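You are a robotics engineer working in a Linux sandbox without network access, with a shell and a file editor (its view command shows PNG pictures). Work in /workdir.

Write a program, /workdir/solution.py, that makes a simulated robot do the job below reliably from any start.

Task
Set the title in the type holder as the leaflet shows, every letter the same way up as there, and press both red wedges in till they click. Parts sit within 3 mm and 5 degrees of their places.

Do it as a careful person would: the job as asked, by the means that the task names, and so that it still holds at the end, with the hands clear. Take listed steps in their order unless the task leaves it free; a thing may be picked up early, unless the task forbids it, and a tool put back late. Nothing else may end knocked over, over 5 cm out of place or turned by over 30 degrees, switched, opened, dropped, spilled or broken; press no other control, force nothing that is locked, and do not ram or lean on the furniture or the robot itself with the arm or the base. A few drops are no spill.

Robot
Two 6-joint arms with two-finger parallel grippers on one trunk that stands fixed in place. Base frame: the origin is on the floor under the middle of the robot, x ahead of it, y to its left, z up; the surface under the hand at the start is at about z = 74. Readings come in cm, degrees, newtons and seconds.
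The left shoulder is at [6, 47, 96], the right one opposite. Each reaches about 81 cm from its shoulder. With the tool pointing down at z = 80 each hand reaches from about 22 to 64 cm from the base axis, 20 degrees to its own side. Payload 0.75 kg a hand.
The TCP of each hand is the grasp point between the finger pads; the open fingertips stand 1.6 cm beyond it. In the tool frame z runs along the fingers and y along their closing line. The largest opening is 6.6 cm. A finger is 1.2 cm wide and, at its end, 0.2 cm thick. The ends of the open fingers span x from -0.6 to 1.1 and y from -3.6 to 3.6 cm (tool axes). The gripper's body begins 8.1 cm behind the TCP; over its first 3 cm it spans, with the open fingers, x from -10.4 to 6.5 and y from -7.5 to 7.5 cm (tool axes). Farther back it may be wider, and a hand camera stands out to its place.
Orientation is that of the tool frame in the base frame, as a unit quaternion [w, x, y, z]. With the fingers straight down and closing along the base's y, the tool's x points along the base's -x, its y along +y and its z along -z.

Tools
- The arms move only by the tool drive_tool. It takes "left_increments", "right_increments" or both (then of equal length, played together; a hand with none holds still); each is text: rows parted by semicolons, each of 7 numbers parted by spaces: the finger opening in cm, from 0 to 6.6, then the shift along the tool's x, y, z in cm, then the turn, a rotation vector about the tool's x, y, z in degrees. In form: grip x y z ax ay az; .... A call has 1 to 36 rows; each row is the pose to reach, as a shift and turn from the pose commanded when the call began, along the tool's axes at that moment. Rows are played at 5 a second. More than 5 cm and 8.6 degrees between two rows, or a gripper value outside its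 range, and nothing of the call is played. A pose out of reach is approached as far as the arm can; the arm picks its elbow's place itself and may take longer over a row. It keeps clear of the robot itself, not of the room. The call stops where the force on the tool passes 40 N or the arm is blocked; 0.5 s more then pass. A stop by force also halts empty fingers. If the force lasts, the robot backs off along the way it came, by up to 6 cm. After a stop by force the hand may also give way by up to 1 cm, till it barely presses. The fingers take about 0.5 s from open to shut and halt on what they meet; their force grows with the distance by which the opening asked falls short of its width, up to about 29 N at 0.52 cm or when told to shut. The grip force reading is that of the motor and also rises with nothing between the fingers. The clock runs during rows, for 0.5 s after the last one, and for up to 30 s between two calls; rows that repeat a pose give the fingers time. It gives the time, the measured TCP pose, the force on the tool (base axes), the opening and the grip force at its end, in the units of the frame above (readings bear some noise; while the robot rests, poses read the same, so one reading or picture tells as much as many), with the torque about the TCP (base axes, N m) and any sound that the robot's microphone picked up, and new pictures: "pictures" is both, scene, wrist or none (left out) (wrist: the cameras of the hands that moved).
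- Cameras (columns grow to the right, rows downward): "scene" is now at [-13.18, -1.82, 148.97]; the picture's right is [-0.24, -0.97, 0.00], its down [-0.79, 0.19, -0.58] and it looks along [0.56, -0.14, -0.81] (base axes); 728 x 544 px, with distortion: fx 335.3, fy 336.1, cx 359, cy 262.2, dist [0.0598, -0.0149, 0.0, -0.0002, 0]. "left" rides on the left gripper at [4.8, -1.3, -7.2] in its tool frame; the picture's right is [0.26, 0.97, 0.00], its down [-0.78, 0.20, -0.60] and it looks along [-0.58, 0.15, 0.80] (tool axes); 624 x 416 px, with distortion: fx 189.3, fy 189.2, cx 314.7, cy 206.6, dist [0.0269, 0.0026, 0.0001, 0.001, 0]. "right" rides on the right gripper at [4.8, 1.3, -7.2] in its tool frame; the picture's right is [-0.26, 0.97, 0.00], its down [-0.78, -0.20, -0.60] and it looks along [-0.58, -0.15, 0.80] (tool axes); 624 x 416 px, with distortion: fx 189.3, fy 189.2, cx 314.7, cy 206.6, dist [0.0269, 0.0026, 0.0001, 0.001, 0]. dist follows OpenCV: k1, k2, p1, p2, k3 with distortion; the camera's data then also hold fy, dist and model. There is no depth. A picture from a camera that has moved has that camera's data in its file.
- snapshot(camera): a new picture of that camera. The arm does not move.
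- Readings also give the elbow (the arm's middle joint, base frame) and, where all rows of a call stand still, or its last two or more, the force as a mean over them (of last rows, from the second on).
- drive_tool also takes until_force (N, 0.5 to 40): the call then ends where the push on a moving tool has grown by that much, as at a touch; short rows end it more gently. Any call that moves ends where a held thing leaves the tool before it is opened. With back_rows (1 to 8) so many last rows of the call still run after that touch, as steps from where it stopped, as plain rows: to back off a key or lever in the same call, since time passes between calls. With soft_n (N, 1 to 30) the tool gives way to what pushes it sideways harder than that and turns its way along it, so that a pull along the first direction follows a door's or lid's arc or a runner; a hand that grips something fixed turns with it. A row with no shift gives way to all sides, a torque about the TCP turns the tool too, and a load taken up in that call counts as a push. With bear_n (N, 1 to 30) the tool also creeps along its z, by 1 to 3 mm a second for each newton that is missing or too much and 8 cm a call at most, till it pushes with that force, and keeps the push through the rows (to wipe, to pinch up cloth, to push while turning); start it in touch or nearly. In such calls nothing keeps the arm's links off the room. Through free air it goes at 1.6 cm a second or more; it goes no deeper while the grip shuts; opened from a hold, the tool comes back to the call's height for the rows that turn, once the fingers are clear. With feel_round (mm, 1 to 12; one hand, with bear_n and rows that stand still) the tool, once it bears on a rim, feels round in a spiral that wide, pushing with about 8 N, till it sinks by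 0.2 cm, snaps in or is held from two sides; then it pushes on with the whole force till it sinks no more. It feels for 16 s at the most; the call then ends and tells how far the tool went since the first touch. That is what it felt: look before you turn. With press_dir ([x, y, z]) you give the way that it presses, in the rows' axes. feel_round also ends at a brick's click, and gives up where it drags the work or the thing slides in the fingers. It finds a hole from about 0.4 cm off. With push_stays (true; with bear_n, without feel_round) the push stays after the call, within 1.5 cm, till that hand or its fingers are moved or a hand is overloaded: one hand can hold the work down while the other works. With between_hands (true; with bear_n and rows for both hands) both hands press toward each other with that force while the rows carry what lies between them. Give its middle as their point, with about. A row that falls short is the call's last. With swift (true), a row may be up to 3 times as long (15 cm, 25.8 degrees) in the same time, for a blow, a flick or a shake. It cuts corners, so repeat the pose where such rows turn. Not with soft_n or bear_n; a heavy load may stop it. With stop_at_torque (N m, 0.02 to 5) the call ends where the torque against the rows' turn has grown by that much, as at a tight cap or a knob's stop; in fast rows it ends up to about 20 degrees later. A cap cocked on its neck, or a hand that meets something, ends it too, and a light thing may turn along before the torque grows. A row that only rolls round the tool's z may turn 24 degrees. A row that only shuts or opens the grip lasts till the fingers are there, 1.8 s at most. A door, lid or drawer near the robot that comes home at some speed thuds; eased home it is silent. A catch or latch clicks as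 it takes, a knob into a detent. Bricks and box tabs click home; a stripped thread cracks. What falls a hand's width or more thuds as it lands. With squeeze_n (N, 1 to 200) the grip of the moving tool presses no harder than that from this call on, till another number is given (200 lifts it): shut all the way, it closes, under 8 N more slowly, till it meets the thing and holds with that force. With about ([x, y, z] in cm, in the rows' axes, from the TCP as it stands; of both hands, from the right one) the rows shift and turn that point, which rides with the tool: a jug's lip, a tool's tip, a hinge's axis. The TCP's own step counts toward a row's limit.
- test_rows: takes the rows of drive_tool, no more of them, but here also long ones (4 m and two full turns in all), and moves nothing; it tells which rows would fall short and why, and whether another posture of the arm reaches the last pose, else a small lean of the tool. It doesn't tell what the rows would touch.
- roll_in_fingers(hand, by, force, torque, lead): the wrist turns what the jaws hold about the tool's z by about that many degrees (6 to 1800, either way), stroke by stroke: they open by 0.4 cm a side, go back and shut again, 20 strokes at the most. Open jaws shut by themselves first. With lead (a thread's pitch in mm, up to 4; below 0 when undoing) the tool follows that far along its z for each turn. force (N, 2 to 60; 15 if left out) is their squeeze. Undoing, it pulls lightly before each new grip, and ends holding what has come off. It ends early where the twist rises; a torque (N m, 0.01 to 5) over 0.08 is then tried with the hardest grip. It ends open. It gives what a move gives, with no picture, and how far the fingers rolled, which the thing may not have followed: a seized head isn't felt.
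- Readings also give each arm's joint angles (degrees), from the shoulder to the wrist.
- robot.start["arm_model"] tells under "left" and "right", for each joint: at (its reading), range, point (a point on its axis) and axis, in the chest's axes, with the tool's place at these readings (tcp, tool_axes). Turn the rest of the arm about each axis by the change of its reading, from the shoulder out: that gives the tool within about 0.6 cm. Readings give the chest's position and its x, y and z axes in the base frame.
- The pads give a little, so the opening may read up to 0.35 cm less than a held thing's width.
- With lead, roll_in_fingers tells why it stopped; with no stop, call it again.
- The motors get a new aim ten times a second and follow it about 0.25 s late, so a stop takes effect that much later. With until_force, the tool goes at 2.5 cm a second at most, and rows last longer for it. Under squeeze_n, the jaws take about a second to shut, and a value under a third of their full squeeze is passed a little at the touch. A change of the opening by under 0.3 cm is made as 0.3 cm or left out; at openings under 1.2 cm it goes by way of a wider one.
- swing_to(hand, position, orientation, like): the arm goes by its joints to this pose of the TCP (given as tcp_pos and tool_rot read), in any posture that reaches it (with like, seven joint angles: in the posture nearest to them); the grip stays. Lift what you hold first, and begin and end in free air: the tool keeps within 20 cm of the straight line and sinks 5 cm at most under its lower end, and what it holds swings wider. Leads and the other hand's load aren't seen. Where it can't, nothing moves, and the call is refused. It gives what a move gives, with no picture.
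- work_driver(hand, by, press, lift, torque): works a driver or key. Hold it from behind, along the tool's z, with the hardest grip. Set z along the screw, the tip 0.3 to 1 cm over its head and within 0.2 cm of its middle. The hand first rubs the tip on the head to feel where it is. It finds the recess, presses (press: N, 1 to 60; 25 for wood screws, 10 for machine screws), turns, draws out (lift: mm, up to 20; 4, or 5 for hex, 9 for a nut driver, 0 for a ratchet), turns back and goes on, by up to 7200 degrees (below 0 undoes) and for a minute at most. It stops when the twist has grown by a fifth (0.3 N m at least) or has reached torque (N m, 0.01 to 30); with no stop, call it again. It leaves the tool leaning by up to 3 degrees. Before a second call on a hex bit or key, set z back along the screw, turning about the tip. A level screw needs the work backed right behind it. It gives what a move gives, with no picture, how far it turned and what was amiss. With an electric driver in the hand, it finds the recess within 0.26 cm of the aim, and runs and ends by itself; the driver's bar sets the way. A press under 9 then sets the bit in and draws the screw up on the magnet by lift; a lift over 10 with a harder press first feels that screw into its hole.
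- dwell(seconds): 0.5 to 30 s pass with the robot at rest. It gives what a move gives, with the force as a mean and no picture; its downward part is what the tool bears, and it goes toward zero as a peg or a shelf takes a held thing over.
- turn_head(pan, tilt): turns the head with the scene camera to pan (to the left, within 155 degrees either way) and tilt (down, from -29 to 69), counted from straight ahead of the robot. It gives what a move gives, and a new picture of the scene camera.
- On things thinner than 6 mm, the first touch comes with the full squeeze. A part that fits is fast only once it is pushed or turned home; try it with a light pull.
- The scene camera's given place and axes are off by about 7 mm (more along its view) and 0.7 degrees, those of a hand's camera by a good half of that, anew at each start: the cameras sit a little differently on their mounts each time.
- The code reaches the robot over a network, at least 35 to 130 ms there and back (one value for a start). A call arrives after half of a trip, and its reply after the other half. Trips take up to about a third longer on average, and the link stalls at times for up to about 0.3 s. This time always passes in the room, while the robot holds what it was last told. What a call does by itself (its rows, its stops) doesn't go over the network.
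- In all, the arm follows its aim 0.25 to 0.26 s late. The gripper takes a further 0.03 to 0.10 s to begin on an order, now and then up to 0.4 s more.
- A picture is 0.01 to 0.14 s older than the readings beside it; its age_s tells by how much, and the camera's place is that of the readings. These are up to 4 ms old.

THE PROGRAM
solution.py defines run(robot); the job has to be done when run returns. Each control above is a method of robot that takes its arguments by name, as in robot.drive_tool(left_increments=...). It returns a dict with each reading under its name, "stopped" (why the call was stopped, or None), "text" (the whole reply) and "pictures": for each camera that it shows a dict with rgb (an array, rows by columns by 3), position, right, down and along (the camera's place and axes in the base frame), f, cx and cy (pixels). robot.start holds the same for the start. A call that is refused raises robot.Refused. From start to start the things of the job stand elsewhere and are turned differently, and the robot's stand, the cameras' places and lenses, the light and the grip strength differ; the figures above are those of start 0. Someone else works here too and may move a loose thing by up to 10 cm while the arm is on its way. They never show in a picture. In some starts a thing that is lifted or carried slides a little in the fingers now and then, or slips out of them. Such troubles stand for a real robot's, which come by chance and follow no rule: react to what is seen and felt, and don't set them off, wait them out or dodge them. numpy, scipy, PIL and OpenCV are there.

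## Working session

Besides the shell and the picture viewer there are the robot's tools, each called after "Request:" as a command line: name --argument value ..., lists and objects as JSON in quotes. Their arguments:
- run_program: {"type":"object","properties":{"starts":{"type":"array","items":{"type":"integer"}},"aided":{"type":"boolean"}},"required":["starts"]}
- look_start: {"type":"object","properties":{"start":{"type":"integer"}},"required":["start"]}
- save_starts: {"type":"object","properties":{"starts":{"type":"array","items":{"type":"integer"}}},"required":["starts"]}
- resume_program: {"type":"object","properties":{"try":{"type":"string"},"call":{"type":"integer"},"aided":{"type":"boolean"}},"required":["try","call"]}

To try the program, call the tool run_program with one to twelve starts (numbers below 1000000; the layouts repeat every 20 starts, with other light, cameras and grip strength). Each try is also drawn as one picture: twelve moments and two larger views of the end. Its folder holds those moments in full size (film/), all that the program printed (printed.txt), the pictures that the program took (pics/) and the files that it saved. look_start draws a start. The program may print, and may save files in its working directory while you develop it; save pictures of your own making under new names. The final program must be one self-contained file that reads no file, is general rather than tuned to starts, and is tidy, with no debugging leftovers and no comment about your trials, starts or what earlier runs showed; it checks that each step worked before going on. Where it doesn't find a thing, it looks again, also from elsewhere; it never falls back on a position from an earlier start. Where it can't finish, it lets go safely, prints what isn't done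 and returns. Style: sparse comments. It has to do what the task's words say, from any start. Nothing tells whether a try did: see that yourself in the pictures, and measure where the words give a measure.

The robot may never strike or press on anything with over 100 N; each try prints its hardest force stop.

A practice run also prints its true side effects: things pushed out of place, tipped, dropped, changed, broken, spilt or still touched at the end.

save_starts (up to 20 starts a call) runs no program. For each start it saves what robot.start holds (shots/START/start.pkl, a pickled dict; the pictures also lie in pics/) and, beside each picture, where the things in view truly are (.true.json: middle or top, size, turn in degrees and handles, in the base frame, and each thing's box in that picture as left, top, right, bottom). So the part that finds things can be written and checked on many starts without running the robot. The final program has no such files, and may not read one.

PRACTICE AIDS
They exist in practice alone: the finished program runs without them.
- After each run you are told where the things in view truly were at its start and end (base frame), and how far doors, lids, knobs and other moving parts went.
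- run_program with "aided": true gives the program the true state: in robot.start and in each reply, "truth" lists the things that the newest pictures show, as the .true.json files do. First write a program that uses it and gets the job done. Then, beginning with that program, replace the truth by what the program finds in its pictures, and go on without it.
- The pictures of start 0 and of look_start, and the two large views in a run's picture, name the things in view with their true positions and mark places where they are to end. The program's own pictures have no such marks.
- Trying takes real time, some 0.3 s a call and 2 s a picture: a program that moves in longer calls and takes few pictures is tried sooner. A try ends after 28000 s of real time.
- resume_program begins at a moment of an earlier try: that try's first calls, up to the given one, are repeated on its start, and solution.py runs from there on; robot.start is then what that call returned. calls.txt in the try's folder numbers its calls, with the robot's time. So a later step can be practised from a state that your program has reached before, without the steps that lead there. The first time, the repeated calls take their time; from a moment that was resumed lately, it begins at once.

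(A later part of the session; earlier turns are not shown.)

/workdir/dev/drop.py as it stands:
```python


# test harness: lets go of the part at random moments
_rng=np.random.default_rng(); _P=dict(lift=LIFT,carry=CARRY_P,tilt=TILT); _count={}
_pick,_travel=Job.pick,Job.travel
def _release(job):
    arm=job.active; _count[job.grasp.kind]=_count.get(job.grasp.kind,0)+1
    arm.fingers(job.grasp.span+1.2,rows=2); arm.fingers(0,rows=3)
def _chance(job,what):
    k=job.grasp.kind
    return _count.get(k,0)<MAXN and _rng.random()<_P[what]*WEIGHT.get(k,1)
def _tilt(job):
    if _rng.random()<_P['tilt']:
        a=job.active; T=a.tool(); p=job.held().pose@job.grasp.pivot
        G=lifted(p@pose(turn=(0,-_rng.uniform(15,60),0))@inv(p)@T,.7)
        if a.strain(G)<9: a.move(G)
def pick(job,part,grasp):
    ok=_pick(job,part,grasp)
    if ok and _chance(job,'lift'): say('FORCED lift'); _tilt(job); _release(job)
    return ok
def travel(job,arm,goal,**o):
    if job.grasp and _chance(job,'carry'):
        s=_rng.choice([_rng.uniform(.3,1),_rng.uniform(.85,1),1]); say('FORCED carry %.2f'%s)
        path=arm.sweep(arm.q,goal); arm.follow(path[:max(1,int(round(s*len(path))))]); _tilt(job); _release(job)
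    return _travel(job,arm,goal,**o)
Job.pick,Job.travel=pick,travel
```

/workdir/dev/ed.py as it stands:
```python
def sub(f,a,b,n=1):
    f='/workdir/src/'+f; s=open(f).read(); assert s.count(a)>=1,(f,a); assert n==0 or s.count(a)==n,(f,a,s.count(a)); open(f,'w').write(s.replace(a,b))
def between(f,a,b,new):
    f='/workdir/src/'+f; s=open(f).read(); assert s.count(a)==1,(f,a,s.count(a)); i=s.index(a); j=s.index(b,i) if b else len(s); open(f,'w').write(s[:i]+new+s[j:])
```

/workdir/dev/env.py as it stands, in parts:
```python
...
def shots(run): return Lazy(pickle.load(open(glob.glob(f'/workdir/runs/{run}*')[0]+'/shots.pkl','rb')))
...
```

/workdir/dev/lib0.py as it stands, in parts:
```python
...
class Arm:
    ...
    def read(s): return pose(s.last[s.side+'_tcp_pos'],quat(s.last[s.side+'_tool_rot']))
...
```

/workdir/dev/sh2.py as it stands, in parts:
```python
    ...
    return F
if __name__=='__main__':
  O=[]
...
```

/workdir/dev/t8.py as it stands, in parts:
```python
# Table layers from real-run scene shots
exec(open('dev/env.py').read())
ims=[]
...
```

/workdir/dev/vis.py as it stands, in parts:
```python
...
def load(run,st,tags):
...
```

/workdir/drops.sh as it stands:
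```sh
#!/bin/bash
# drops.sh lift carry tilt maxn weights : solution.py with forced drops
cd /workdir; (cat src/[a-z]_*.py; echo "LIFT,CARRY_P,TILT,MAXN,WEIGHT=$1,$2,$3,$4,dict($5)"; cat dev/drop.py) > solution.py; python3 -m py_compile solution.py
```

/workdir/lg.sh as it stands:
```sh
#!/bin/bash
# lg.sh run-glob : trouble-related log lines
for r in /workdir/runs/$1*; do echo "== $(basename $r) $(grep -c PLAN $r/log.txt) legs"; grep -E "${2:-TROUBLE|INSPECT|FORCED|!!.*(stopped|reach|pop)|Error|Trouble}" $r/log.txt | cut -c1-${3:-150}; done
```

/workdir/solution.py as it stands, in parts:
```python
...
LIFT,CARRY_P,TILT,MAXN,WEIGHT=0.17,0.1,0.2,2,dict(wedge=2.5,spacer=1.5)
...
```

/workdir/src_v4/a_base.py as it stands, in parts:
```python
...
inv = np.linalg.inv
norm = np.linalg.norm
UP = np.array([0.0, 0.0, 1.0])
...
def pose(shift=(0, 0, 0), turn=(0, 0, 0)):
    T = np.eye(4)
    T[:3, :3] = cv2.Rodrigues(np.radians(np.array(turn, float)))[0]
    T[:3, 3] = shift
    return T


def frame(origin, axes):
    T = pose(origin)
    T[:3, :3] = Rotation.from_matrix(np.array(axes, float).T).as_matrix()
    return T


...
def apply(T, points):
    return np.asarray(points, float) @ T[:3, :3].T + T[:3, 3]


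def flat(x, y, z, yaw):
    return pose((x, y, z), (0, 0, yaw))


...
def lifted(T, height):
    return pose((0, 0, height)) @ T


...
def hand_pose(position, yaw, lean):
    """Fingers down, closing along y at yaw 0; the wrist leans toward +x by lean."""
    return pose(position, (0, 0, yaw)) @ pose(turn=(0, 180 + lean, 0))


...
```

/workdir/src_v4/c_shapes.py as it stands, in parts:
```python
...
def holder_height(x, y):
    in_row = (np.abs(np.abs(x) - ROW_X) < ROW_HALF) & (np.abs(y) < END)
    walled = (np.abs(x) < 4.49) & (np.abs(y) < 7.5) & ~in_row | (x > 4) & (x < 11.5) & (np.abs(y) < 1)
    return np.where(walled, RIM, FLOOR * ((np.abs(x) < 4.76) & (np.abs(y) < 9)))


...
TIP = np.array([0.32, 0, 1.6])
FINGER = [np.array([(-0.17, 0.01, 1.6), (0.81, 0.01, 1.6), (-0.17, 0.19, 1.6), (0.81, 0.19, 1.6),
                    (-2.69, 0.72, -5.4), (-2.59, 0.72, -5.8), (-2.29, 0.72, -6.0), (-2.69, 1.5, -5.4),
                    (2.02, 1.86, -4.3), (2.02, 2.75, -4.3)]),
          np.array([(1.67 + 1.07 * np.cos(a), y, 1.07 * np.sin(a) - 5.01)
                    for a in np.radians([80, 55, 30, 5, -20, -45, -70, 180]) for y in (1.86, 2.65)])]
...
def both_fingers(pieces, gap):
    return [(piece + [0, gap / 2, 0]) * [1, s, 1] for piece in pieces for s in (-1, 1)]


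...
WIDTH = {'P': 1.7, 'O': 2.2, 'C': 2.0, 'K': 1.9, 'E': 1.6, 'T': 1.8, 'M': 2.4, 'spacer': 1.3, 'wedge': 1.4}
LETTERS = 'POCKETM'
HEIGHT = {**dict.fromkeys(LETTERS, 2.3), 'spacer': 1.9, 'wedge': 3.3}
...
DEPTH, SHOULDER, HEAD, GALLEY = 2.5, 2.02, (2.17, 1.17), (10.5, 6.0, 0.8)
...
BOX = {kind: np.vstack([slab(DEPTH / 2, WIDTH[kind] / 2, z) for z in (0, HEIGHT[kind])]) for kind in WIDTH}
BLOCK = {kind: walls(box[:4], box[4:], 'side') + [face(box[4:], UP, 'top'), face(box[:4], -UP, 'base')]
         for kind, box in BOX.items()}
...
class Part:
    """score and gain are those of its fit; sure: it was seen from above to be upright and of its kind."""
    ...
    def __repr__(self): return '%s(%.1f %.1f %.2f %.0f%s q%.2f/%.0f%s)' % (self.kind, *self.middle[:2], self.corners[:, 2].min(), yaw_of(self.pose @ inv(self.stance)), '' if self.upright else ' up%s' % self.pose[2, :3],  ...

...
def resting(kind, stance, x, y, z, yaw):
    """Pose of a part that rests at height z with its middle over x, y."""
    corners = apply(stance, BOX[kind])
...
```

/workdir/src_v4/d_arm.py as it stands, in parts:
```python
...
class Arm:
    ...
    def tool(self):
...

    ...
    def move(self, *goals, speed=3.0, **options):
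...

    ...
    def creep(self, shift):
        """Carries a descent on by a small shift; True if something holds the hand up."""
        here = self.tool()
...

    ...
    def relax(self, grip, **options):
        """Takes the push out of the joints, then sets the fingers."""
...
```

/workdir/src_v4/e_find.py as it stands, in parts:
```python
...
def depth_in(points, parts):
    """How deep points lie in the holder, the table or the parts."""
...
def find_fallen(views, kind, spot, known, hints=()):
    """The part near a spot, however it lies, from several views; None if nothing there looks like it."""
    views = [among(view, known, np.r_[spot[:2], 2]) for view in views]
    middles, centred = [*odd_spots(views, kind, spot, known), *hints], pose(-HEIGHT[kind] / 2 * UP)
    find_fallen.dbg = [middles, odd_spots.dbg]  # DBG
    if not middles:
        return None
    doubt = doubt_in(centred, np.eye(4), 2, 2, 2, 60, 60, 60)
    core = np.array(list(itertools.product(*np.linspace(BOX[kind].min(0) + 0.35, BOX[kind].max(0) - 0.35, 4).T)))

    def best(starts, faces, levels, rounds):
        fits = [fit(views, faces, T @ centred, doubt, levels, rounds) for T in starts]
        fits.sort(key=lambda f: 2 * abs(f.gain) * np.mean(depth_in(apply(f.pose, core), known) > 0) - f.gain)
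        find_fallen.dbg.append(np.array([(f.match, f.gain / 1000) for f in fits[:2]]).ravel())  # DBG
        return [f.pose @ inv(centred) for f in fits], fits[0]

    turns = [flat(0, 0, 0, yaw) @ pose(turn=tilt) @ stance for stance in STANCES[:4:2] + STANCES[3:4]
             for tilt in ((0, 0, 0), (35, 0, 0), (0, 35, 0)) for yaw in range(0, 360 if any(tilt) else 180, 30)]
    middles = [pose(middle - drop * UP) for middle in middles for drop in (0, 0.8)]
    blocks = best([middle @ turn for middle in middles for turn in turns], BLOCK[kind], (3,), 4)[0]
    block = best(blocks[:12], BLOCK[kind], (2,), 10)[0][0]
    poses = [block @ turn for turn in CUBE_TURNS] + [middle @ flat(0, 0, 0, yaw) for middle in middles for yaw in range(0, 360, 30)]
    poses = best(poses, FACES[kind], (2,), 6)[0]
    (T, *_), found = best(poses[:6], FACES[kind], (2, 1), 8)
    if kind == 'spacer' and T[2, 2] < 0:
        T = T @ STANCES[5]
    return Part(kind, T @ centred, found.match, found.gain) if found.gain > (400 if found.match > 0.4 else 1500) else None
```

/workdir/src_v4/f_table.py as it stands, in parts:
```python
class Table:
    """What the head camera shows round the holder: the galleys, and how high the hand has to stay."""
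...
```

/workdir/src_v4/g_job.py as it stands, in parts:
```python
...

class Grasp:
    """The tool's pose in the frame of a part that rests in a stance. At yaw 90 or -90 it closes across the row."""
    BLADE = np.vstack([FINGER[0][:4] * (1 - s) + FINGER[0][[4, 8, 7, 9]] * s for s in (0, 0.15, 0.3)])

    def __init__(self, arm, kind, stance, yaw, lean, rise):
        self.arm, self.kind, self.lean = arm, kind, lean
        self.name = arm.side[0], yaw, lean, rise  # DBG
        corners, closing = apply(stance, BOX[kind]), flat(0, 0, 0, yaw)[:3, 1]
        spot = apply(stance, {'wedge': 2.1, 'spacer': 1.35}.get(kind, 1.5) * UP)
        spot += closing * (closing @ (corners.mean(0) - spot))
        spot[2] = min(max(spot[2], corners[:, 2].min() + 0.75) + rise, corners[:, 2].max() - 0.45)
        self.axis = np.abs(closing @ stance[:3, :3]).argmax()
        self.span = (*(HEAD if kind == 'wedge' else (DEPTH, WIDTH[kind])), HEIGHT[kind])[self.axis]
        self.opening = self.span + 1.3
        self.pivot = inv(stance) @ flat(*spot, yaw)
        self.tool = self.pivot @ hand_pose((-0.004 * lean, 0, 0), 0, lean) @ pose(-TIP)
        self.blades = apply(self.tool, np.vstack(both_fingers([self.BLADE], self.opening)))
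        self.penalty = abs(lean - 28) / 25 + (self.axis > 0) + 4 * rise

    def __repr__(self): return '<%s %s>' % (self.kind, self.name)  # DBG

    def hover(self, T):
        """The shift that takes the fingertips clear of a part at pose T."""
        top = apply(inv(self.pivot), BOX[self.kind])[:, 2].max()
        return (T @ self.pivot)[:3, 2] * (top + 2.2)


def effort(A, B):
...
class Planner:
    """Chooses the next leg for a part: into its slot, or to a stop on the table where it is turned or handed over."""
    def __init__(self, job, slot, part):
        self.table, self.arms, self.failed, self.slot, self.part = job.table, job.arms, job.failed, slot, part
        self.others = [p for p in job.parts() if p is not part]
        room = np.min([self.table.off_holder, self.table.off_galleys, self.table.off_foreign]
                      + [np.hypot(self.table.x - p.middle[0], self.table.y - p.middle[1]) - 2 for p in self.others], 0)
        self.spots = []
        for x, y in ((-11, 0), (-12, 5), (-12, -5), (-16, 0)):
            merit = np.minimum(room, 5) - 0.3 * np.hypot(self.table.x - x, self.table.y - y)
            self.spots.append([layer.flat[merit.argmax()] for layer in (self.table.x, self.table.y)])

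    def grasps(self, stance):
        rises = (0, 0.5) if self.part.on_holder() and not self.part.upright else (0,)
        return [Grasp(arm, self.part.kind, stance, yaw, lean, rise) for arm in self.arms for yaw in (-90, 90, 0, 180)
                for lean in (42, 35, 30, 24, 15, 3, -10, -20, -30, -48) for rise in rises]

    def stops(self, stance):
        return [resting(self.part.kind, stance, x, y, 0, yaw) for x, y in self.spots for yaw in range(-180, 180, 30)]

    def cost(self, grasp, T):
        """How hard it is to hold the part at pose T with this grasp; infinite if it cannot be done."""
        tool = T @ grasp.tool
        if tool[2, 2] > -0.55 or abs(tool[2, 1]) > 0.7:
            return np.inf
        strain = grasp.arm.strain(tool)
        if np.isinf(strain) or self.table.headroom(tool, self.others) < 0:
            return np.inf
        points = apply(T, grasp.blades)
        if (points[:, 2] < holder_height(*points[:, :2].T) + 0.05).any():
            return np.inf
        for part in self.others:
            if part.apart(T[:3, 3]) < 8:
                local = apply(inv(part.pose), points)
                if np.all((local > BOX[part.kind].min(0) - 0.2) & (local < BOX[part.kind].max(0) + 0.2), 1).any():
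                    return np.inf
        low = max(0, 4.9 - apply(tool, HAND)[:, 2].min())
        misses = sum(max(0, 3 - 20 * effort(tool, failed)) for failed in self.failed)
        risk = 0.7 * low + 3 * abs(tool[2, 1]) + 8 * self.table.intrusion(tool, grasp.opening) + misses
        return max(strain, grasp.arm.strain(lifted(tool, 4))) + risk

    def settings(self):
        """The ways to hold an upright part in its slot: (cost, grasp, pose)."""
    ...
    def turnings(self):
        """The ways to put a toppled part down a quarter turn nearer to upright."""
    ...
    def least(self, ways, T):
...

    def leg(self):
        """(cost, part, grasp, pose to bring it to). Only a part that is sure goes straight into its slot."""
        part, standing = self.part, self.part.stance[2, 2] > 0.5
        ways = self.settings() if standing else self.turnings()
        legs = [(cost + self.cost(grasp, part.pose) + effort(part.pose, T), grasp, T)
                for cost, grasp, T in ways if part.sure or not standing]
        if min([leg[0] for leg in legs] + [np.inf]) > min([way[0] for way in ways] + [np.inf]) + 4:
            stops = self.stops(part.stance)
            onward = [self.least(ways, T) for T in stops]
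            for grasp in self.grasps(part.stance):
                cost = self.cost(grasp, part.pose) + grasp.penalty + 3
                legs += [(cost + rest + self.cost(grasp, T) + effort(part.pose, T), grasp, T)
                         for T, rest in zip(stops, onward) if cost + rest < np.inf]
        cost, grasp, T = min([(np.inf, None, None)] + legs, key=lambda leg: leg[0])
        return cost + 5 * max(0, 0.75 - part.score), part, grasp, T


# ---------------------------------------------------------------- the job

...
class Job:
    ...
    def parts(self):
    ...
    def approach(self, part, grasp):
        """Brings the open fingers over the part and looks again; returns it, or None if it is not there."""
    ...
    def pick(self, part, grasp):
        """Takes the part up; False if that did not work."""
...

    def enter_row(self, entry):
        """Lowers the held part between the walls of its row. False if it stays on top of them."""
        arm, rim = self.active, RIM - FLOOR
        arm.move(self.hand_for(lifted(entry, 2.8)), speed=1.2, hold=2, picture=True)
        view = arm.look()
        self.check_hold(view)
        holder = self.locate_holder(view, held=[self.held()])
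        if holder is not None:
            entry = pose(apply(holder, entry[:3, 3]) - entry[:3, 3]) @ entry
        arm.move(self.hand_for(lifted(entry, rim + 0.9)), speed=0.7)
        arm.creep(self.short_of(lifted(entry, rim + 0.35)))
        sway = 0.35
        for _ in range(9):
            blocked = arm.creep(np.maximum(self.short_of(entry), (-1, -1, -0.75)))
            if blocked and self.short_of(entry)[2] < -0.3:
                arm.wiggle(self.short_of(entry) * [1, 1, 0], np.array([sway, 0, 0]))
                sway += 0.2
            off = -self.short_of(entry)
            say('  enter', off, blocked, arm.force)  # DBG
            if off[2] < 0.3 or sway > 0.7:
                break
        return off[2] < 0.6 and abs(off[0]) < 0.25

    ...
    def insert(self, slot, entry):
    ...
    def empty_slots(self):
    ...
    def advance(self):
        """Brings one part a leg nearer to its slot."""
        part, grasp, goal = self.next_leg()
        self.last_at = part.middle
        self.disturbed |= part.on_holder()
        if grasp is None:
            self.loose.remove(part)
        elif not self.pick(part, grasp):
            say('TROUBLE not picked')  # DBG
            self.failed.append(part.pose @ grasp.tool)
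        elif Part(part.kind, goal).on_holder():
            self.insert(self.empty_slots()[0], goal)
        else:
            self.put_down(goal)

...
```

```bash
cd /workdir; ./lg.sh 021_start64 "TROUBLE|INSPECT|FORCED|PLAN|gripped|SET|!!" 170 | sed -n 8,50p
```

```text
PLAN 0.9 C(-5.1 -16.7 0.91 61 q0.73/1453!) <C ('r', -90, 30, 0)> C(2.2 -0.9 0.92 0 q0.00/0)
  gripped 2.45 [ 0.    0.11 -0.03]
  SET C(2.1 -1.5 0.95 0 q0.73/1528) [-0.09 -0.03  0.03  0.01 -0.05  0.02]
PLAN 3.7 K(5.9 17.0 0.84 2 q0.79/1203!) <K ('l', 90, 30, 0)> K(-12.0 5.0 0.00 0 q0.00/0)
  gripped 2.45 [0.04 0.12 0.02]
   !! 220.0 [] stopped in row 8 (left hand): the held thing left the tool; the commanded pose is now the measured one []
TROUBLE dropped at [ 6.02 17.08  6.2 ] pick K
PLAN 3.7 K(6.0 17.3 0.79 3 q0.79/897!) <K ('l', 90, 30, 0)> K(-12.0 5.0 0.00 0 q0.00/0)
  gripped 2.45 [ 0.17 -0.06  0.02]
PLAN 0.5 K(-11.9 5.1 -0.01 1 q0.80/1122!) <K ('r', -90, 30, 0)> K(2.2 0.9 0.92 0 q0.00/0)
  gripped 2.45 [ 0.04  0.02 -0.08]
FORCED carry 0.87
TROUBLE dropped at [1.13 1.78 6.21] insert K
  INSPECT K [1.31 1.67] K(2.0 1.5 1.01 0 up[-0.53 -0.01  0.85] q0.54/5504) [0.54 5.5  0.32 2.55]
PLAN inf K(2.0 1.5 1.01 0 up[-0.53 -0.01  0.85] q0.54/5504) None False
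  INSPECT K [1.84 1.6 ] K(2.0 1.5 1.05 1 up[-0.53 -0.01  0.85] q0.70/6040) [0.7  6.04 0.21 3.32]
PLAN inf K(2.0 1.5 1.05 1 up[-0.53 -0.01  0.85] q0.70/6040) None False
  INSPECT K [1.31 1.71] K(2.0 1.5 1.07 0 up[-0.53 -0.01  0.85] q0.74/6359) [0.74 6.36 0.21 3.67]
PLAN inf K(2.0 1.5 1.07 0 up[-0.53 -0.01  0.85] q0.74/6359) None False
  INSPECT K [1.4  1.78] K(2.0 1.5 1.06 0 up[-0.53 -0.    0.85] q0.73/6208) [0.73 6.21 0.16 3.49]
PLAN inf K(2.0 1.5 1.06 0 up[-0.53 -0.    0.85] q0.73/6208) None False
  INSPECT K [1.71 1.74] K(2.0 1.5 1.09 0 up[-0.53 -0.    0.84] q0.72/5806) [0.72 5.81 0.37 2.93]
PLAN inf K(2.0 1.5 1.09 0 up[-0.53 -0.    0.84] q0.72/5806) None False
  INSPECT K [1.72 1.6 ] K(2.0 1.5 1.05 0 up[-0.52 -0.01  0.85] q0.71/6055) [0.71 6.05 0.23 2.97]
PLAN inf K(2.0 1.5 1.05 0 up[-0.52 -0.01  0.85] q0.71/6055) None False
  INSPECT K [1.44 1.73] K(2.0 1.5 1.05 0 up[-0.52 -0.    0.85] q0.70/6226) [0.7  6.23 0.21 3.56]
PLAN inf K(2.0 1.5 1.05 0 up[-0.52 -0.    0.85] q0.70/6226) None False
  INSPECT K [1.59 1.53] K(2.0 1.5 1.07 0 up[-0.53 -0.01  0.85] q0.73/6162) [0.73 6.16 0.19 3.4 ]
PLAN inf K(2.0 1.5 1.07 0 up[-0.53 -0.01  0.85] q0.73/6162) None False
  INSPECT K [1.61 1.58] K(2.0 1.5 1.01 0 up[-0.54 -0.01  0.84] q0.72/6451) [0.72 6.45 0.2  3.65]
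PLAN inf K(2.0 1.5 1.01 0 up[-0.54 -0.01  0.84] q0.72/6451) None False
  INSPECT K [1.53 1.76] K(2.0 1.5 1.09 0 up[-0.52 -0.    0.85] q0.69/6114) [0.69 6.11 0.21 3.56]
PLAN inf K(2.0 1.5 1.09 0 up[-0.52 -0.    0.85] q0.69/6114) None False
  INSPECT K [1.32 1.63] K(2.0 1.5 1.03 1 up[-0.54 -0.01  0.84] q0.60/5810) [0.6  5.81 0.18 2.88]
PLAN inf K(2.0 1.5 1.03 1 up[-0.54 -0.01  0.84] q0.60/5810) None False
  INSPECT K [1.74 1.53] K(2.0 1.5 1.05 0 up[-0.54 -0.02  0.84] q0.75/6094) [0.75 6.09 0.29 2.92]
PLAN inf K(2.0 1.5 1.05 0 up[-0.54 -0.02  0.84] q0.75/6094) None False
  INSPECT K [1.4  1.73] K(2.0 1.5 1.04 0 up[-0.54 -0.02  0.84] q0.75/5985) [0.75 5.99 0.24 3.47]
PLAN inf K(2.0 1.5 1.04 0 up[-0.54 -0.02  0.84] q0.75/5985) None False
  INSPECT K [1.43 1.76] K(2.0 1.5 1.09 0 up[-0.53 -0.01  0.85] q0.71/6366) [0.71 6.37 0.2  3.5 ]
PLAN inf K(2.0 1.5 1.09 0 up[-0.53 -0.01  0.85] q0.71/6366) None False
  INSPECT K [1.64 1.62] K(2.0 1.5 1.08 0 up[-0.54 -0.01  0.84] q0.73/6157) [0.73 6.16 0.23 3.26]
PLAN inf K(2.0 1.5 1.08 0 up[-0.54 -0.01  0.84] q0.73/6157) None False
```

```bash
cd /workdir && ./lg.sh 021_start66 "TROUBLE|INSPECT|FORCED|PLAN|gripped|!!" 150 | awk 'NR>1' | cut -c1-150 | sed -n 1,400p | grep -n "" | sed -n '1,200p' | awk -F: '$1<8 || ($1>45 && $1<100)'
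```

```text
1:PLAN 1.5 P(-2.6 -23.2 0.78 16 q0.88/1561!) <P ('r', -90, 15, 0)> P(2.2 -5.1 0.92 0 q0.00/0)
2:  gripped 2.45 [ 0.02 -0.09 -0.02]
3:PLAN 2.0 O(2.5 -21.7 0.80 108 q0.87/1933!) <O ('r', -90, 15, 0)> O(2.2 -2.7 0.92 0 q0.00/0)
4:  gripped 2.45 [-0.15 -0.08 -0.12]
5:FORCED carry 0.89
6:TROUBLE dropped at [ 2.39 -4.23  6.28] insert O
7:  INSPECT O [11.47 -3.71] O(11.6 -3.5 -0.10 134 up[-1.   -0.    0.01] q0.81/3527) [0.81 3.53 0.81 3.47]
46:PLAN 0.4 K(-11.6 4.8 -0.07 0 q0.82/1675!) <K ('r', -90, 30, 0)> K(2.2 0.9 0.92 0 q0.00/0)
47:  gripped 2.45 [-0.07  0.   -0.15]
48:FORCED lift
49:TROUBLE dropped at [-11.74   4.84   6.55] pick K
50:PLAN 1.2 K(-11.8 5.1 -0.03 -20 q0.81/1167!) <K ('r', -90, 30, 0)> K(2.2 0.9 0.92 0 q0.00/0)
51:  gripped 2.45 [-0.05 -0.01  0.05]
52:PLAN 1.2 E(-9.9 14.5 0.69 -7 q0.73/1440!) <E ('r', -90, 35, 0)> E(2.2 2.7 0.92 0 q0.00/0)
53:  gripped 2.45 [ 0.   -0.02 -0.16]
54:FORCED lift
55:TROUBLE dropped at [-9.71 14.42  6.7 ] pick E
56:PLAN 1.1 E(-9.9 14.3 0.69 -7 q0.83/1859!) <E ('r', -90, 35, 0)> E(2.2 2.7 0.92 0 q0.00/0)
57:  gripped 2.43 [0.09 0.07 0.13]
58:PLAN 5.7 T(0.7 -16.0 0.81 19 q0.73/1407!) <T ('r', -90, 24, 0)> T(-12.0 -5.0 0.00 0 q0.00/0)
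59:  gripped 2.45 [-0.01  0.04  0.06]
60:PLAN 2.3 T(-12.0 -5.0 -0.00 0 q0.86/2380!) <T ('l', 90, 35, 0)> T(2.2 4.4 0.92 0 q0.00/0)
61:  gripped 2.45 [ 0.07  0.08 -0.05]
62:PLAN 1.9 wedge(6.7 18.7 0.82 -11 q0.95/909!) <wedge ('l', 90, 35, 0)> wedge(2.2 5.7 0.92 0 q0.00/0)
63:  gripped 2.07 [-0.1   0.01 -0.28]
64:FORCED carry 1.00
65:TROUBLE dropped at [1.96 5.76 6.88] insert wedge
66:  INSPECT wedge [3.54 5.38] wedge(2.9 5.6 0.85 -2 up[-0.83  0.04  0.55] q0.65/7093) [0.65 7.09 0.66 7.  ]
67:PLAN inf wedge(2.9 5.6 0.85 -2 up[-0.83  0.04  0.55] q0.65/7093) None False
68:  INSPECT wedge [3.2  5.69] wedge(2.8 5.5 0.73 178 up[ 0.86 -0.06  0.5 ] q0.65/6149) [0.65 6.15 0.66 6.13]
69:PLAN inf wedge(2.8 5.5 0.73 178 up[ 0.86 -0.06  0.5 ] q0.65/6149) None False
70:  INSPECT wedge [3.55 5.63] wedge(2.8 5.5 0.75 -3 up[-0.86  0.04  0.5 ] q0.65/7058) [0.65 7.06 0.65 7.02]
71:PLAN inf wedge(2.8 5.5 0.75 -3 up[-0.86  0.04  0.5 ] q0.65/7058) None False
72:  INSPECT wedge [3.57 5.58] wedge(2.9 5.5 0.77 -2 up[-0.85  0.04  0.53] q0.63/6942) [0.63 6.94 0.62 6.93]
73:PLAN inf wedge(2.9 5.5 0.77 -2 up[-0.85  0.04  0.53] q0.63/6942) None False
74:  INSPECT wedge [3.7  5.58] wedge(2.8 5.6 0.77 -3 up[-0.86  0.05  0.51] q0.62/7039) [0.62 7.04 0.6  6.93]
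75:PLAN inf wedge(2.8 5.6 0.77 -3 up[-0.86  0.05  0.51] q0.62/7039) None False
76:  INSPECT wedge [3.26 5.61] wedge(2.8 5.5 0.77 -2 up[-0.86  0.03  0.51] q0.65/6366) [0.65 6.37 0.65 6.32]
77:PLAN inf wedge(2.8 5.5 0.77 -2 up[-0.86  0.03  0.51] q0.65/6366) None False
78:  INSPECT wedge [3.64 5.43] wedge(2.9 5.6 0.87 178 up[ 0.84 -0.04  0.55] q0.63/7274) [0.63 7.27 0.65 7.27]
79:PLAN inf wedge(2.9 5.6 0.87 178 up[ 0.84 -0.04  0.55] q0.63/7274) None False
80:  INSPECT wedge [3.76 5.57] wedge(2.8 5.6 0.78 -2 up[-0.86  0.04  0.51] q0.65/7115) [0.65 7.12 0.65 7.09]
81:PLAN inf wedge(2.8 5.6 0.78 -2 up[-0.86  0.04  0.51] q0.65/7115) None False
82:  INSPECT wedge [3.73 5.61] wedge(2.7 5.6 0.76 -4 up[-0.87  0.06  0.49] q0.65/7110) [0.65 7.11 0.65 6.99]
83:PLAN inf wedge(2.7 5.6 0.76 -4 up[-0.87  0.06  0.49] q0.65/7110) None False
84:  INSPECT wedge [3.66 5.5 ] wedge(2.9 5.6 0.84 179 up[ 0.84 -0.06  0.54] q0.64/7444) [0.64 7.44 0.64 7.35]
85:PLAN inf wedge(2.9 5.6 0.84 179 up[ 0.84 -0.06  0.54] q0.64/7444) None False
86:  INSPECT wedge [3.89 5.51] wedge(2.9 5.6 0.87 -2 up[-0.84  0.05  0.54] q0.61/7381) [0.61 7.38 0.63 7.27]
87:PLAN inf wedge(2.9 5.6 0.87 -2 up[-0.84  0.05  0.54] q0.61/7381) None False
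88:  INSPECT wedge [3.9  5.35] wedge(2.8 5.5 0.80 -3 up[-0.86  0.04  0.5 ] q0.62/6376) [0.62 6.38 0.61 6.27]
89:PLAN inf wedge(2.8 5.5 0.80 -3 up[-0.86  0.04  0.5 ] q0.62/6376) None False
90:  INSPECT wedge [3.72 5.54] wedge(2.9 5.5 0.88 -2 up[-0.85  0.03  0.53] q0.66/7212) [0.66 7.21 0.64 6.81]
91:PLAN inf wedge(2.9 5.5 0.88 -2 up[-0.85  0.03  0.53] q0.66/7212) None False
92:  INSPECT wedge [3.65 5.38] wedge(2.9 5.6 0.91 -2 up[-0.84  0.04  0.53] q0.65/7266) [0.65 7.27 0.66 7.2 ]
93:PLAN inf wedge(2.9 5.6 0.91 -2 up[-0.84  0.04  0.53] q0.65/7266) None False
94:  INSPECT wedge [3.8  5.55] wedge(2.9 5.6 0.90 -3 up[-0.85  0.05  0.53] q0.66/7491) [0.66 7.49 0.64 7.38]
95:PLAN inf wedge(2.9 5.6 0.90 -3 up[-0.85  0.05  0.53] q0.66/7491) None False
96:  INSPECT wedge [3.96 5.44] wedge(2.9 5.5 0.85 -4 up[-0.87  0.04  0.5 ] q0.59/6493) [0.59 6.49 0.62 6.32]
97:PLAN inf wedge(2.9 5.5 0.85 -4 up[-0.87  0.04  0.5 ] q0.59/6493) None False
98:  INSPECT wedge [3.88 5.34] wedge(2.8 5.5 0.83 -4 up[-0.87  0.04  0.49] q0.64/6298) [0.64 6.3  0.65 6.25]
99:PLAN inf wedge(2.8 5.5 0.83 -4 up[-0.87  0.04  0.49] q0.64/6298) None False
```

```bash
cd /workdir && cat dev/ed.py && cat > /tmp/e.py <<'E'
exec(open('/workdir/dev/ed.py').read())
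f='g_job.py'
between(f,"class Grasp:","    def __repr__(self): return '<%s",'''class Grasp:
    """The tool's pose in the frame of a part that rests in a stance. At yaw 90 or -90 it closes across the row.

    The fingertips go to a spot of the part, open by play more than it is wide; with no play they are shut.
    """
    BLADE = np.vstack([FINGER[0][:4] * (1 - s) + FINGER[0][[4, 8, 7, 9]] * s for s in (0, 0.15, 0.3)])

    def __init__(self, arm, kind, stance, yaw, lean, spot=None, play=1.3):
        self.arm, self.kind, self.lean = arm, kind, lean
        self.name = arm.side[0], yaw, lean, spot, play  # DBG
        corners, closing = apply(stance, BOX[kind]), flat(0, 0, 0, yaw)[:3, 1]
        usual = apply(stance, {'wedge': 2.1, 'spacer': 1.35}.get(kind, 1.5) * UP)
        usual[2] = max(usual[2], corners[:, 2].min() + 0.75)
        spot = usual if spot is None else apply(stance, spot)
        usual, spot = (p + closing * (closing @ (corners.mean(0) - p)) for p in (usual, spot))
        self.axis = np.abs(closing @ stance[:3, :3]).argmax()
        self.span = (*(HEAD if kind == 'wedge' else (DEPTH, WIDTH[kind])), HEIGHT[kind])[self.axis]
        self.opening = self.span + play if play else 0
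        self.pivot = inv(stance) @ flat(*spot, yaw)
        self.tool = self.pivot @ hand_pose((-0.004 * lean, 0, 0), 0, lean) @ pose(-TIP)
        self.blades = apply(self.tool, np.vstack(both_fingers([self.BLADE], self.opening)))
        self.penalty = abs(lean - 28) / 25 + (self.axis > 0) + 2.5 * norm(spot - usual) + 2 * (1.3 - play)

''')
between(f,"    def grasps(self, stance):","    def stops(self",'''    def grasps(self, stance, yaws=(-90, 90, 0, 180), **how):
        return [Grasp(arm, self.part.kind, stance, yaw, lean, **how) for arm in self.arms for yaw in yaws
                for lean in (50, 42, 35, 30, 24, 15, 3, -10, -20, -30, -48)]

''')
between(f,"    def leg(self):","# ---------------------------------------------------------------- the job",'''    def takings(self, grasps):
        """The best of some grasps for the part where it is: (cost, grasp)."""
        costs = [(self.cost(grasp, self.part.pose) + grasp.penalty, grasp) for grasp in grasps]
        return sorted((pair for pair in costs if pair[0] < np.inf), key=lambda pair: pair[0])[:40]

    def to_stops(self, grasps, stance, ways=()):
        stops = self.stops(stance)
        onward = [min(self.least(ways, T), self.ideal + 10) if ways else self.ideal + 3 for T in stops]
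        return [(cost + 3 + rest + self.cost(grasp, T) + effort(self.part.pose, T), grasp, T)
                for cost, grasp in self.takings(grasps) for T, rest in zip(stops, onward)]

    def rescues(self):
        """Legs that take an awkward part by any spot the fingers can get at, and put it down as it hangs."""
        kind, turned, legs = self.part.kind, frame((0, 0, 0), self.part.pose[:3, :3].T), []
        body = np.array([DEPTH, WIDTH[kind], SHOULDER if kind in LETTERS else HEIGHT[kind]]) / 2
        for axis, closing in enumerate(turned[:3, :3].T):
            if abs(closing[2]) < 0.7:
                across = np.cross(closing, UP) / np.hypot(*closing[:2])
                stance = inv(frame((0, 0, 0), [across, closing, np.cross(across, closing)])) @ turned
                offsets = [np.insert(uv, axis, 0) * (body - 0.3) for uv in itertools.product((-1, -0.5, 0, 0.5, 1), repeat=2)]
                grasps = [grasp for offset in offsets if turned[2, :3] @ offset > -0.2 for play in (1.3, 0.6)
                          for grasp in self.grasps(stance, (0, 180), spot=body[2] * UP + offset, play=play)]
                legs += self.to_stops(grasps, stance)
        return legs

    def drags(self):
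        """Legs that draw the part, under the shut fingertips, to where it may be gripped."""
        part, legs = self.part, []
        stance = frame((0, 0, 0), part.pose[:3, :3].T)
        top = apply(inv(part.pose), np.r_[part.middle[:2], part.corners[:, 2].max() + 0.2])
        touches, grips = self.takings(self.grasps(stance, range(-180, 180, 30), spot=top, play=0)), self.grasps(part.stance)
        for yaw, length in itertools.product(range(0, 360, 45), (1.5, 3)):
            shift = flat(0, 0, 0, yaw)[:3, 0] * length
            T = pose(shift) @ part.pose
            jam = np.mean([depth_in(apply(part.pose, CORE[part.kind]) + s * shift, self.others) > 0 for s in (0.5, 1)])
            onward = min(6, *(self.cost(grasp, T) for grasp in grips)) + 0.2 * norm(T[:2, 3] - self.spots[0])
            legs += [(self.ideal + 4 + cost + 40 * jam + onward + self.cost(grasp, T), grasp, T) for cost, grasp in touches]
        return legs

    def leg(self):
        """(cost, part, grasp, pose to bring it to). Only a part that is sure goes straight into its slot."""
        part, standing = self.part, self.part.stance[2, 2] > 0.5
        ways = self.settings() if standing else self.turnings()
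        self.ideal = min([12] + [way[0] for way in ways])
        legs = [(np.inf, None, None)] + [(cost + self.cost(grasp, part.pose) + effort(part.pose, T), grasp, T)
                                         for cost, grasp, T in ways if part.sure or not standing]
        for extra, more in ((4, lambda: self.to_stops(self.grasps(part.stance), part.stance, ways)),
                            (9, self.rescues), (15, self.drags)):
            if min(leg[0] for leg in legs) > self.ideal + extra:
                legs += more()
        cost, grasp, T = min(legs, key=lambda leg: leg[0])
        return cost + 5 * max(0, 0.75 - part.score), part, grasp, T


''')
sub(f,"        self.others = [p for p in job.parts() if p is not part]\n","        self.others, self.ideal = [p for p in job.parts() if p is not part], 0\n")
sub(f,"    def enter_row(self, entry):",'''    def drag(self, part, grasp, goal):
        """Sets the shut fingertips on a part and draws it toward the goal."""
        arm, shift = grasp.arm, (goal - part.pose)[:3, 3]
        arm.tag = 'drag ' + part.kind  # DBG
        self.failed.append(goal @ grasp.tool)
        part = self.approach(part, grasp)
        if part is None:
            return
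        self.loose.remove(part)
        touch = part.pose @ grasp.tool
        arm.move(lifted(touch, 0.5), speed=1)
        for _ in range(5):
            if arm.creep((touch - arm.tool())[:3, 3] * [0.7, 0.7, 0] - 0.45 * UP):
                break
        for _ in range(round(norm(shift) / 0.5)):
            arm.creep(0.5 * shift / norm(shift) - 0.2 * UP * (arm.force[2] < 5))
        arm.relax(0)
        arm.move(lifted(arm.tool(), 3), speed=1, touching=True)

    def enter_row(self, entry):''')
sub(f,"        elif not self.pick(part, grasp):","        elif not grasp.opening:\n            self.drag(part, grasp, goal)\n        elif not self.pick(part, grasp):")
sub('c_shapes.py',"BLOCK = {","CORE = {kind: np.array(list(itertools.product(*np.linspace(box.min(0) + 0.35, box.max(0) - 0.35, 4).T)))\n        for kind, box in BOX.items()}\nBLOCK = {")
sub('e_find.py',"    core = np.array(list(itertools.product(*np.linspace(BOX[kind].min(0) + 0.35, BOX[kind].max(0) - 0.35, 4).T)))\n","")
sub('e_find.py',"apply(f.pose, core)","apply(f.pose, CORE[kind])")
E
python3 /tmp/e.py && ./build.sh && cat > dev/t9.py <<'E'
# planner on awkward poses
exec(open('dev/env.py').read())
def say(*a): pass
class R: start=pickle.load(open('shots/4/start.pkl','rb'))
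S=shots('021_start64'); v=S[S.tags.index('scene')]; table=Table(v); del S
def trial(n,kind,T,name):
    job=Job(R); job.calibration.origin=flat(50.5,-4,74,0); job.table=table
    for slot in job.slots[:n]: slot.part=Part(slot.kind,slot.pose)
    part=Part(kind,T,.7,3000); job.loose=[part]; t0=time.time()
    slot=[s for s in job.empty_slots() if s.kind==kind][0]
    c,_,g,goal=Planner(job,slot,part).leg()
    print(name,part,'%.1f'%c,g,goal is not None and Part(kind,goal),'%.1fs'%(time.time()-t0))
def at(kind,x,y,z,turn,yaw=0): return resting(kind,pose(turn=turn),x,y,z,yaw)
if __name__=='__main__':
    trial(3,'K',at('K',2,1.5,1.0,(0,32,0)),'64')
    trial(3,'K',at('K',2.3,1.5,1.0,(0,-32,0)),'64b')
    trial(3,'K',at('K',2,.5,1.0,(0,32,0)),'64 tight')
    trial(6,'wedge',at('wedge',2.85,5.6,.85,(0,58,0)),'66')
    trial(6,'wedge',at('wedge',1.55,5.6,.85,(0,-58,0)),'66b')
    trial(6,'wedge',at('wedge',2.19,5.65,1.0,(0,0,0)),'wedge in slot')
    trial(7,'spacer',at('spacer',-2.19,-5.4,.92,(90,0,0)),'spacer flat at end')
    trial(7,'spacer',at('spacer',-2.19,0,.92,(90,0,0)),'spacer flat mid')
    trial(12,'spacer',at('spacer',-2.19,4.8,.92,(90,0,0)),'spacer flat last')
    trial(12,'spacer',at('spacer',-2.19,5.4,.92,(90,0,0)),'spacer flat last2')
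    trial(4,'E',at('E',2.19,2.6,.92,(90,0,0)),'E flat')
    trial(4,'E',at('E',2.19,2.7,.92,(0,0,0),90),'E turned')
    trial(1,'O',at('O',11.6,-3.5,0,(0,90,0),134),'O far')
    trial(1,'O',at('O',14,0,0,(0,90,0),0),'O farther')
    trial(1,'O',at('O',6.2,-2.2,0,(0,90,0),0),'O corner')
    trial(1,'O',at('O',-6.0,0,0,(0,90,0),0),'O front')
    trial(7,'spacer',at('spacer',2.19,0,3.22,(90,0,0)),'spacer on letters')
E
OMP_NUM_THREADS=1 python3 dev/t9.py
```

```text
def sub(f,a,b,n=1):
    f='/workdir/src/'+f; s=open(f).read(); assert s.count(a)>=1,(f,a); assert n==0 or s.count(a)==n,(f,a,s.count(a)); open(f,'w').write(s.replace(a,b))
def between(f,a,b,new):
    f='/workdir/src/'+f; s=open(f).read(); assert s.count(a)==1,(f,a,s.count(a)); i=s.index(a); j=s.index(b,i) if b else len(s); open(f,'w').write(s[:i]+new+s[j:])
64 K(2.0 1.5 1.00 0 up[-0.53  0.    0.85] q0.70/3000) 9.5 <K ('r', 180, 30, array([0.  , 0.  , 1.36]), 0.6)> K(-11.0 0.0 0.00 0 up[-0.53  0.    0.85] q0.00/0) 1.3s
64b K(2.3 1.5 1.00 0 up[0.53 0.   0.85] q0.70/3000) 9.6 <K ('r', 180, 24, array([0.  , 0.  , 1.36]), 0.6)> K(-11.0 0.0 0.00 0 up[0.53 0.   0.85] q0.00/0) 2.5s
64 tight K(2.0 0.5 1.00 0 up[-0.53  0.    0.85] q0.70/3000) 10.4 <K ('r', 180, 24, array([-0.95,  0.  ,  1.72]), 1.3)> K(-16.0 0.0 0.00 0 up[-0.53  0.    0.85] q0.00/0) 0.6s
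66 wedge(2.9 5.6 0.85 0 up[-0.85  0.    0.53] q0.70/3000) 11.2 <wedge ('l', 180, 30, array([-0.95,  0.  ,  2.32]), 1.3)> wedge(-11.0 0.0 0.00 0 up[-0.85  0.    0.53] q0.00/0) 2.3s
66b wedge(1.6 5.6 0.85 0 up[0.85 0.   0.53] q0.70/3000) 9.7 <wedge ('l', 180, 35, array([0.  , 0.  , 2.32]), 1.3)> wedge(-11.0 -4.0 0.00 -30 up[0.85 0.   0.53] q0.00/0) 1.3s
wedge in slot wedge(2.2 5.7 1.00 0 q0.70/3000) 4.7 <wedge ('l', 90, 30, None, 1.3)> wedge(-12.0 5.0 0.00 0 q0.00/0) 0.2s
spacer flat at end spacer(-2.2 -5.4 0.92 0 up[0. 1. 0.] q0.70/3000) 11.3 <spacer ('r', -60, 30, array([0.  , 0.85, 0.95]), 0)> spacer(-2.2 -2.4 0.92 0 up[0. 1. 0.] q0.00/0) 1.7s
spacer flat mid spacer(-2.2 -0.0 0.92 0 up[0. 1. 0.] q0.70/3000) 7.9 <spacer ('r', 180, 24, None, 1.3)> spacer(-11.0 -0.0 0.00 0 up[0. 1. 0.] q0.00/0) 0.5s
spacer flat last spacer(-2.2 4.8 0.92 0 up[0. 1. 0.] q0.70/3000) 21.2 <spacer ('l', 90, 30, array([0.  , 0.85, 0.95]), 0)> spacer(-5.2 4.8 0.92 0 up[0. 1. 0.] q0.00/0) 1.9s
spacer flat last2 spacer(-2.2 5.4 0.92 0 up[0. 1. 0.] q0.70/3000) 21.3 <spacer ('r', -90, 30, array([0.  , 0.85, 0.95]), 0)> spacer(-5.2 5.4 0.92 0 up[0. 1. 0.] q0.00/0) 1.9s
E flat E(2.2 2.6 0.92 0 up[0. 1. 0.] q0.70/3000) 14.6 <E ('l', 120, 35, array([0.  , 1.  , 1.15]), 0)> E(2.2 4.1 0.92 0 up[0. 1. 0.] q0.00/0) 1.3s
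E turned E(2.2 2.7 0.92 90 q0.70/3000) 6.5 <E ('r', 180, 30, None, 1.3)> E(-11.0 -0.0 0.00 30 q0.00/0) 0.2s
O far O(11.6 -3.5 0.00 134 up[-1.  0.  0.] q0.70/3000) 9.9 <O ('r', 90, 35, None, 1.3)> O(-11.0 0.0 0.00 -180 up[-1.  0.  0.] q0.00/0) 1.4s
O farther O(14.0 0.0 0.00 0 up[-1.  0.  0.] q0.70/3000) 28.6 <O ('r', 30, -48, array([-1.45,  0.  ,  1.15]), 0)> O(11.9 2.1 0.00 0 up[-1.  0.  0.] q0.00/0) 0.6s
O corner O(6.2 -2.2 0.00 0 up[-1.  0.  0.] q0.70/3000) 11.7 <O ('r', 0, 35, array([-0.47,  0.  ,  1.01]), 0.6)> O(-11.0 -4.0 0.00 0 up[-1.  0.  0.] q0.00/0) 1.3s
O front O(-6.0 0.0 0.00 0 up[-1.  0.  0.] q0.70/3000) 7.3 <O ('r', 180, 30, None, 1.3)> O(-11.0 -4.0 0.00 -30 up[-1.  0.  0.] q0.00/0) 0.6s
spacer on letters spacer(2.2 -0.0 3.22 0 up[0. 1. 0.] q0.70/3000) 3.0 <spacer ('r', -90, 42, None, 1.3)> spacer(-11.0 0.0 0.00 -180 q0.00/0) 0.2s
```

```bash
cd /workdir && cat > /tmp/e.py <<'E'
exec(open('/workdir/dev/ed.py').read())
f='g_job.py'
sub(f,"""                offsets = [np.insert(uv, axis, 0) * (body - 0.3) for uv in itertools.product((-1, -0.5, 0, 0.5, 1), repeat=2)]
""","""                offsets = [np.insert(uv, axis, 0) * (body - 0.3) for uv in itertools.product((-1, -0.5, 0, 0.5, 1), repeat=2)]
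                offsets.append(max(offsets[2::5] + offsets[10:15], key=lambda offset: turned[2, :3] @ offset / (norm(offset) + 1e-3)) + 0.42 * turned[2, :3])
""")
E
cp src/g_job.py /tmp/g_job.bak; python3 /tmp/e.py; OMP_NUM_THREADS=1 python3 dev/t9.py | grep -E "flat"; cp /tmp/g_job.bak src/g_job.py; for r in runs/015_start11 runs/01[678]* runs/02[01]*; do grep -B1 "TROUBLE dropped" $r/log.txt | grep -A1 "held thing left" | grep dropped | sed "s|^|$r |"; done | awk '{print}' | head -40; grep -c . /dev/null
```

```text
spacer flat at end spacer(-2.2 -5.4 0.92 0 up[0. 1. 0.] q0.70/3000) 9.0 <spacer ('r', 0, 30, array([0.  , 0.77, 0.95]), 1.3)> spacer(-11.0 -4.0 0.00 0 up[0. 1. 0.] q0.00/0) 2.2s
spacer flat mid spacer(-2.2 -0.0 0.92 0 up[0. 1. 0.] q0.70/3000) 7.9 <spacer ('r', 180, 24, None, 1.3)> spacer(-11.0 -0.0 0.00 0 up[0. 1. 0.] q0.00/0) 0.5s
spacer flat last spacer(-2.2 4.8 0.92 0 up[0. 1. 0.] q0.70/3000) 9.0 <spacer ('r', 0, 30, array([0.  , 0.77, 0.95]), 1.3)> spacer(-12.0 5.0 0.00 0 up[0. 1. 0.] q0.00/0) 1.7s
spacer flat last2 spacer(-2.2 5.4 0.92 0 up[0. 1. 0.] q0.70/3000) 9.0 <spacer ('r', 0, 30, array([0.  , 0.77, 0.95]), 1.3)> spacer(-12.0 5.0 0.00 0 up[0. 1. 0.] q0.00/0) 1.7s
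E flat E(2.2 2.6 0.92 0 up[0. 1. 0.] q0.70/3000) 10.0 <E ('r', 0, 30, array([0.  , 0.92, 1.01]), 1.3)> E(-11.0 0.0 0.00 0 up[0. 1. 0.] q0.00/0) 1.1s
runs/015_start11 TROUBLE dropped at [  0.   -22.74   6.09] pick O
runs/015_start11 TROUBLE dropped at [  0.37 -22.85   5.81] pick O
runs/015_start11 TROUBLE dropped at [  0.59 -23.03   6.07] pick O
runs/017_start18 TROUBLE dropped at [  1.5  -13.07   6.27] insert C
runs/018_start19 TROUBLE dropped at [0.2  2.62 6.43] insert T
runs/020_start53 TROUBLE dropped at [-11.85   4.99   6.22] pick E
runs/021_start64 TROUBLE dropped at [ 6.02 17.08  6.2 ] pick K
0
```

```bash
cd /workdir && cat > /tmp/e.py <<'E'
exec(open('/workdir/dev/ed.py').read())
f='g_job.py'
sub(f,"self.arm, self.kind, self.lean = arm, kind, lean","self.arm, self.kind, self.lean, self.rough = arm, kind, lean, spot is not None")
sub(f,"""        if (points[:, 2] < holder_height(*points[:, :2].T) + 0.05).any():
""","""        sunk = max(0, (holder_height(*points[:, :2].T) + 0.05 - points[:, 2]).max())
        if sunk > 0.4 * grasp.rough:
""")
sub(f,"risk = 0.7 * low + 3","risk = 0.7 * low + 12 * sunk + 3")
sub(f,"(9, self.rescues), (15, self.drags)):","(9, self.rescues), (10, self.drags)):")
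sub(f,"legs += [(self.ideal + 4 + cost","legs += [(self.ideal + 6 + cost")
E
python3 /tmp/e.py; OMP_NUM_THREADS=1 python3 dev/t9.py | cut -c1-175; ./drops.sh 0 0.45 0.3 2 wedge=1.5,spacer=1.5; sed -i 's/s=_rng.choice(\[_rng.uniform(.3,1),_rng.uniform(.85,1),1\]); say/s=_rng.choice([_rng.uniform(.5,1),_rng.uniform(.8,1),_rng.uniform(.8,1),1]); say/' dev/drop.py; cat >> dev/drop.py <<'E'
_chance0=_chance
def _chance(job,what):
    if what=='carry' and LIFT==0 and job.active.tag[:6]!='insert': return False
    return _chance0(job,what)
E
./drops.sh 0 0.5 0.3 2 wedge=1.5,spacer=1.5
```

```text
64 K(2.0 1.5 1.00 0 up[-0.53  0.    0.85] q0.70/3000) 9.5 <K ('r', 180, 30, array([0.  , 0.  , 1.36]), 0.6)> K(-11.0 0.0 0.00 0 up[-0.53  0.    0.85] q0.00/0) 1.3s
64b K(2.3 1.5 1.00 0 up[0.53 0.   0.85] q0.70/3000) 9.6 <K ('r', 180, 24, array([0.  , 0.  , 1.36]), 0.6)> K(-11.0 0.0 0.00 0 up[0.53 0.   0.85] q0.00/0) 2.6s
64 tight K(2.0 0.5 1.00 0 up[-0.53  0.    0.85] q0.70/3000) 10.4 <K ('r', 180, 24, array([-0.95,  0.  ,  1.72]), 1.3)> K(-16.0 0.0 0.00 0 up[-0.53  0.    0.85] q0.00/0) 0.6s
66 wedge(2.9 5.6 0.85 0 up[-0.85  0.    0.53] q0.70/3000) 11.2 <wedge ('l', 180, 30, array([-0.95,  0.  ,  2.32]), 1.3)> wedge(-11.0 0.0 0.00 0 up[-0.85  0.    0.53] q0.00/0) 
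66b wedge(1.6 5.6 0.85 0 up[0.85 0.   0.53] q0.70/3000) 9.7 <wedge ('l', 180, 35, array([0.  , 0.  , 2.32]), 1.3)> wedge(-11.0 -4.0 0.00 -30 up[0.85 0.   0.53] q0.00/0) 1.4s
wedge in slot wedge(2.2 5.7 1.00 0 q0.70/3000) 4.7 <wedge ('l', 90, 30, None, 1.3)> wedge(-12.0 5.0 0.00 0 q0.00/0) 0.2s
spacer flat at end spacer(-2.2 -5.4 0.92 0 up[0. 1. 0.] q0.70/3000) 10.5 <spacer ('r', 0, 3, array([0.  , 0.35, 1.27]), 1.3)> spacer(-11.0 -4.0 0.00 0 up[0. 1. 0.] q0.00/0) 3.
spacer flat mid spacer(-2.2 -0.0 0.92 0 up[0. 1. 0.] q0.70/3000) 7.9 <spacer ('r', 180, 24, None, 1.3)> spacer(-11.0 -0.0 0.00 0 up[0. 1. 0.] q0.00/0) 0.6s
spacer flat last spacer(-2.2 4.8 0.92 0 up[0. 1. 0.] q0.70/3000) 11.5 <spacer ('l', 180, 15, array([0.  , 0.35, 1.27]), 1.3)> spacer(-12.0 5.0 0.00 0 up[0. 1. 0.] q0.00/0) 2.9
spacer flat last2 spacer(-2.2 5.4 0.92 0 up[0. 1. 0.] q0.70/3000) 11.2 <spacer ('l', 180, 15, array([0.  , 0.35, 1.27]), 1.3)> spacer(-12.0 5.0 0.00 0 up[0. 1. 0.] q0.00/0) 2.
E flat E(2.2 2.6 0.92 0 up[0. 1. 0.] q0.70/3000) 9.4 <E ('r', 0, 30, array([0.  , 0.5 , 1.72]), 1.3)> E(-11.0 0.0 0.00 0 up[0. 1. 0.] q0.00/0) 1.5s
E turned E(2.2 2.7 0.92 90 q0.70/3000) 6.5 <E ('r', 180, 30, None, 1.3)> E(-11.0 -0.0 0.00 30 q0.00/0) 0.2s
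O far O(11.6 -3.5 0.00 134 up[-1.  0.  0.] q0.70/3000) 9.9 <O ('r', 90, 35, None, 1.3)> O(-11.0 0.0 0.00 -180 up[-1.  0.  0.] q0.00/0) 1.3s
O farther O(14.0 0.0 0.00 0 up[-1.  0.  0.] q0.70/3000) 30.6 <O ('r', 30, -48, array([-1.45,  0.  ,  1.15]), 0)> O(11.9 2.1 0.00 0 up[-1.  0.  0.] q0.00/0) 0.6s
O corner O(6.2 -2.2 0.00 0 up[-1.  0.  0.] q0.70/3000) 11.4 <O ('r', 180, 24, array([-0.95,  0.  ,  1.01]), 1.3)> O(-11.0 -4.0 0.00 0 up[-1.  0.  0.] q0.00/0) 2.6s
O front O(-6.0 0.0 0.00 0 up[-1.  0.  0.] q0.70/3000) 7.3 <O ('r', 180, 30, None, 1.3)> O(-11.0 -4.0 0.00 -30 up[-1.  0.  0.] q0.00/0) 0.6s
spacer on letters spacer(2.2 -0.0 3.22 0 up[0. 1. 0.] q0.70/3000) 3.0 <spacer ('r', -90, 42, None, 1.3)> spacer(-11.0 0.0 0.00 -180 q0.00/0) 0.2s
```

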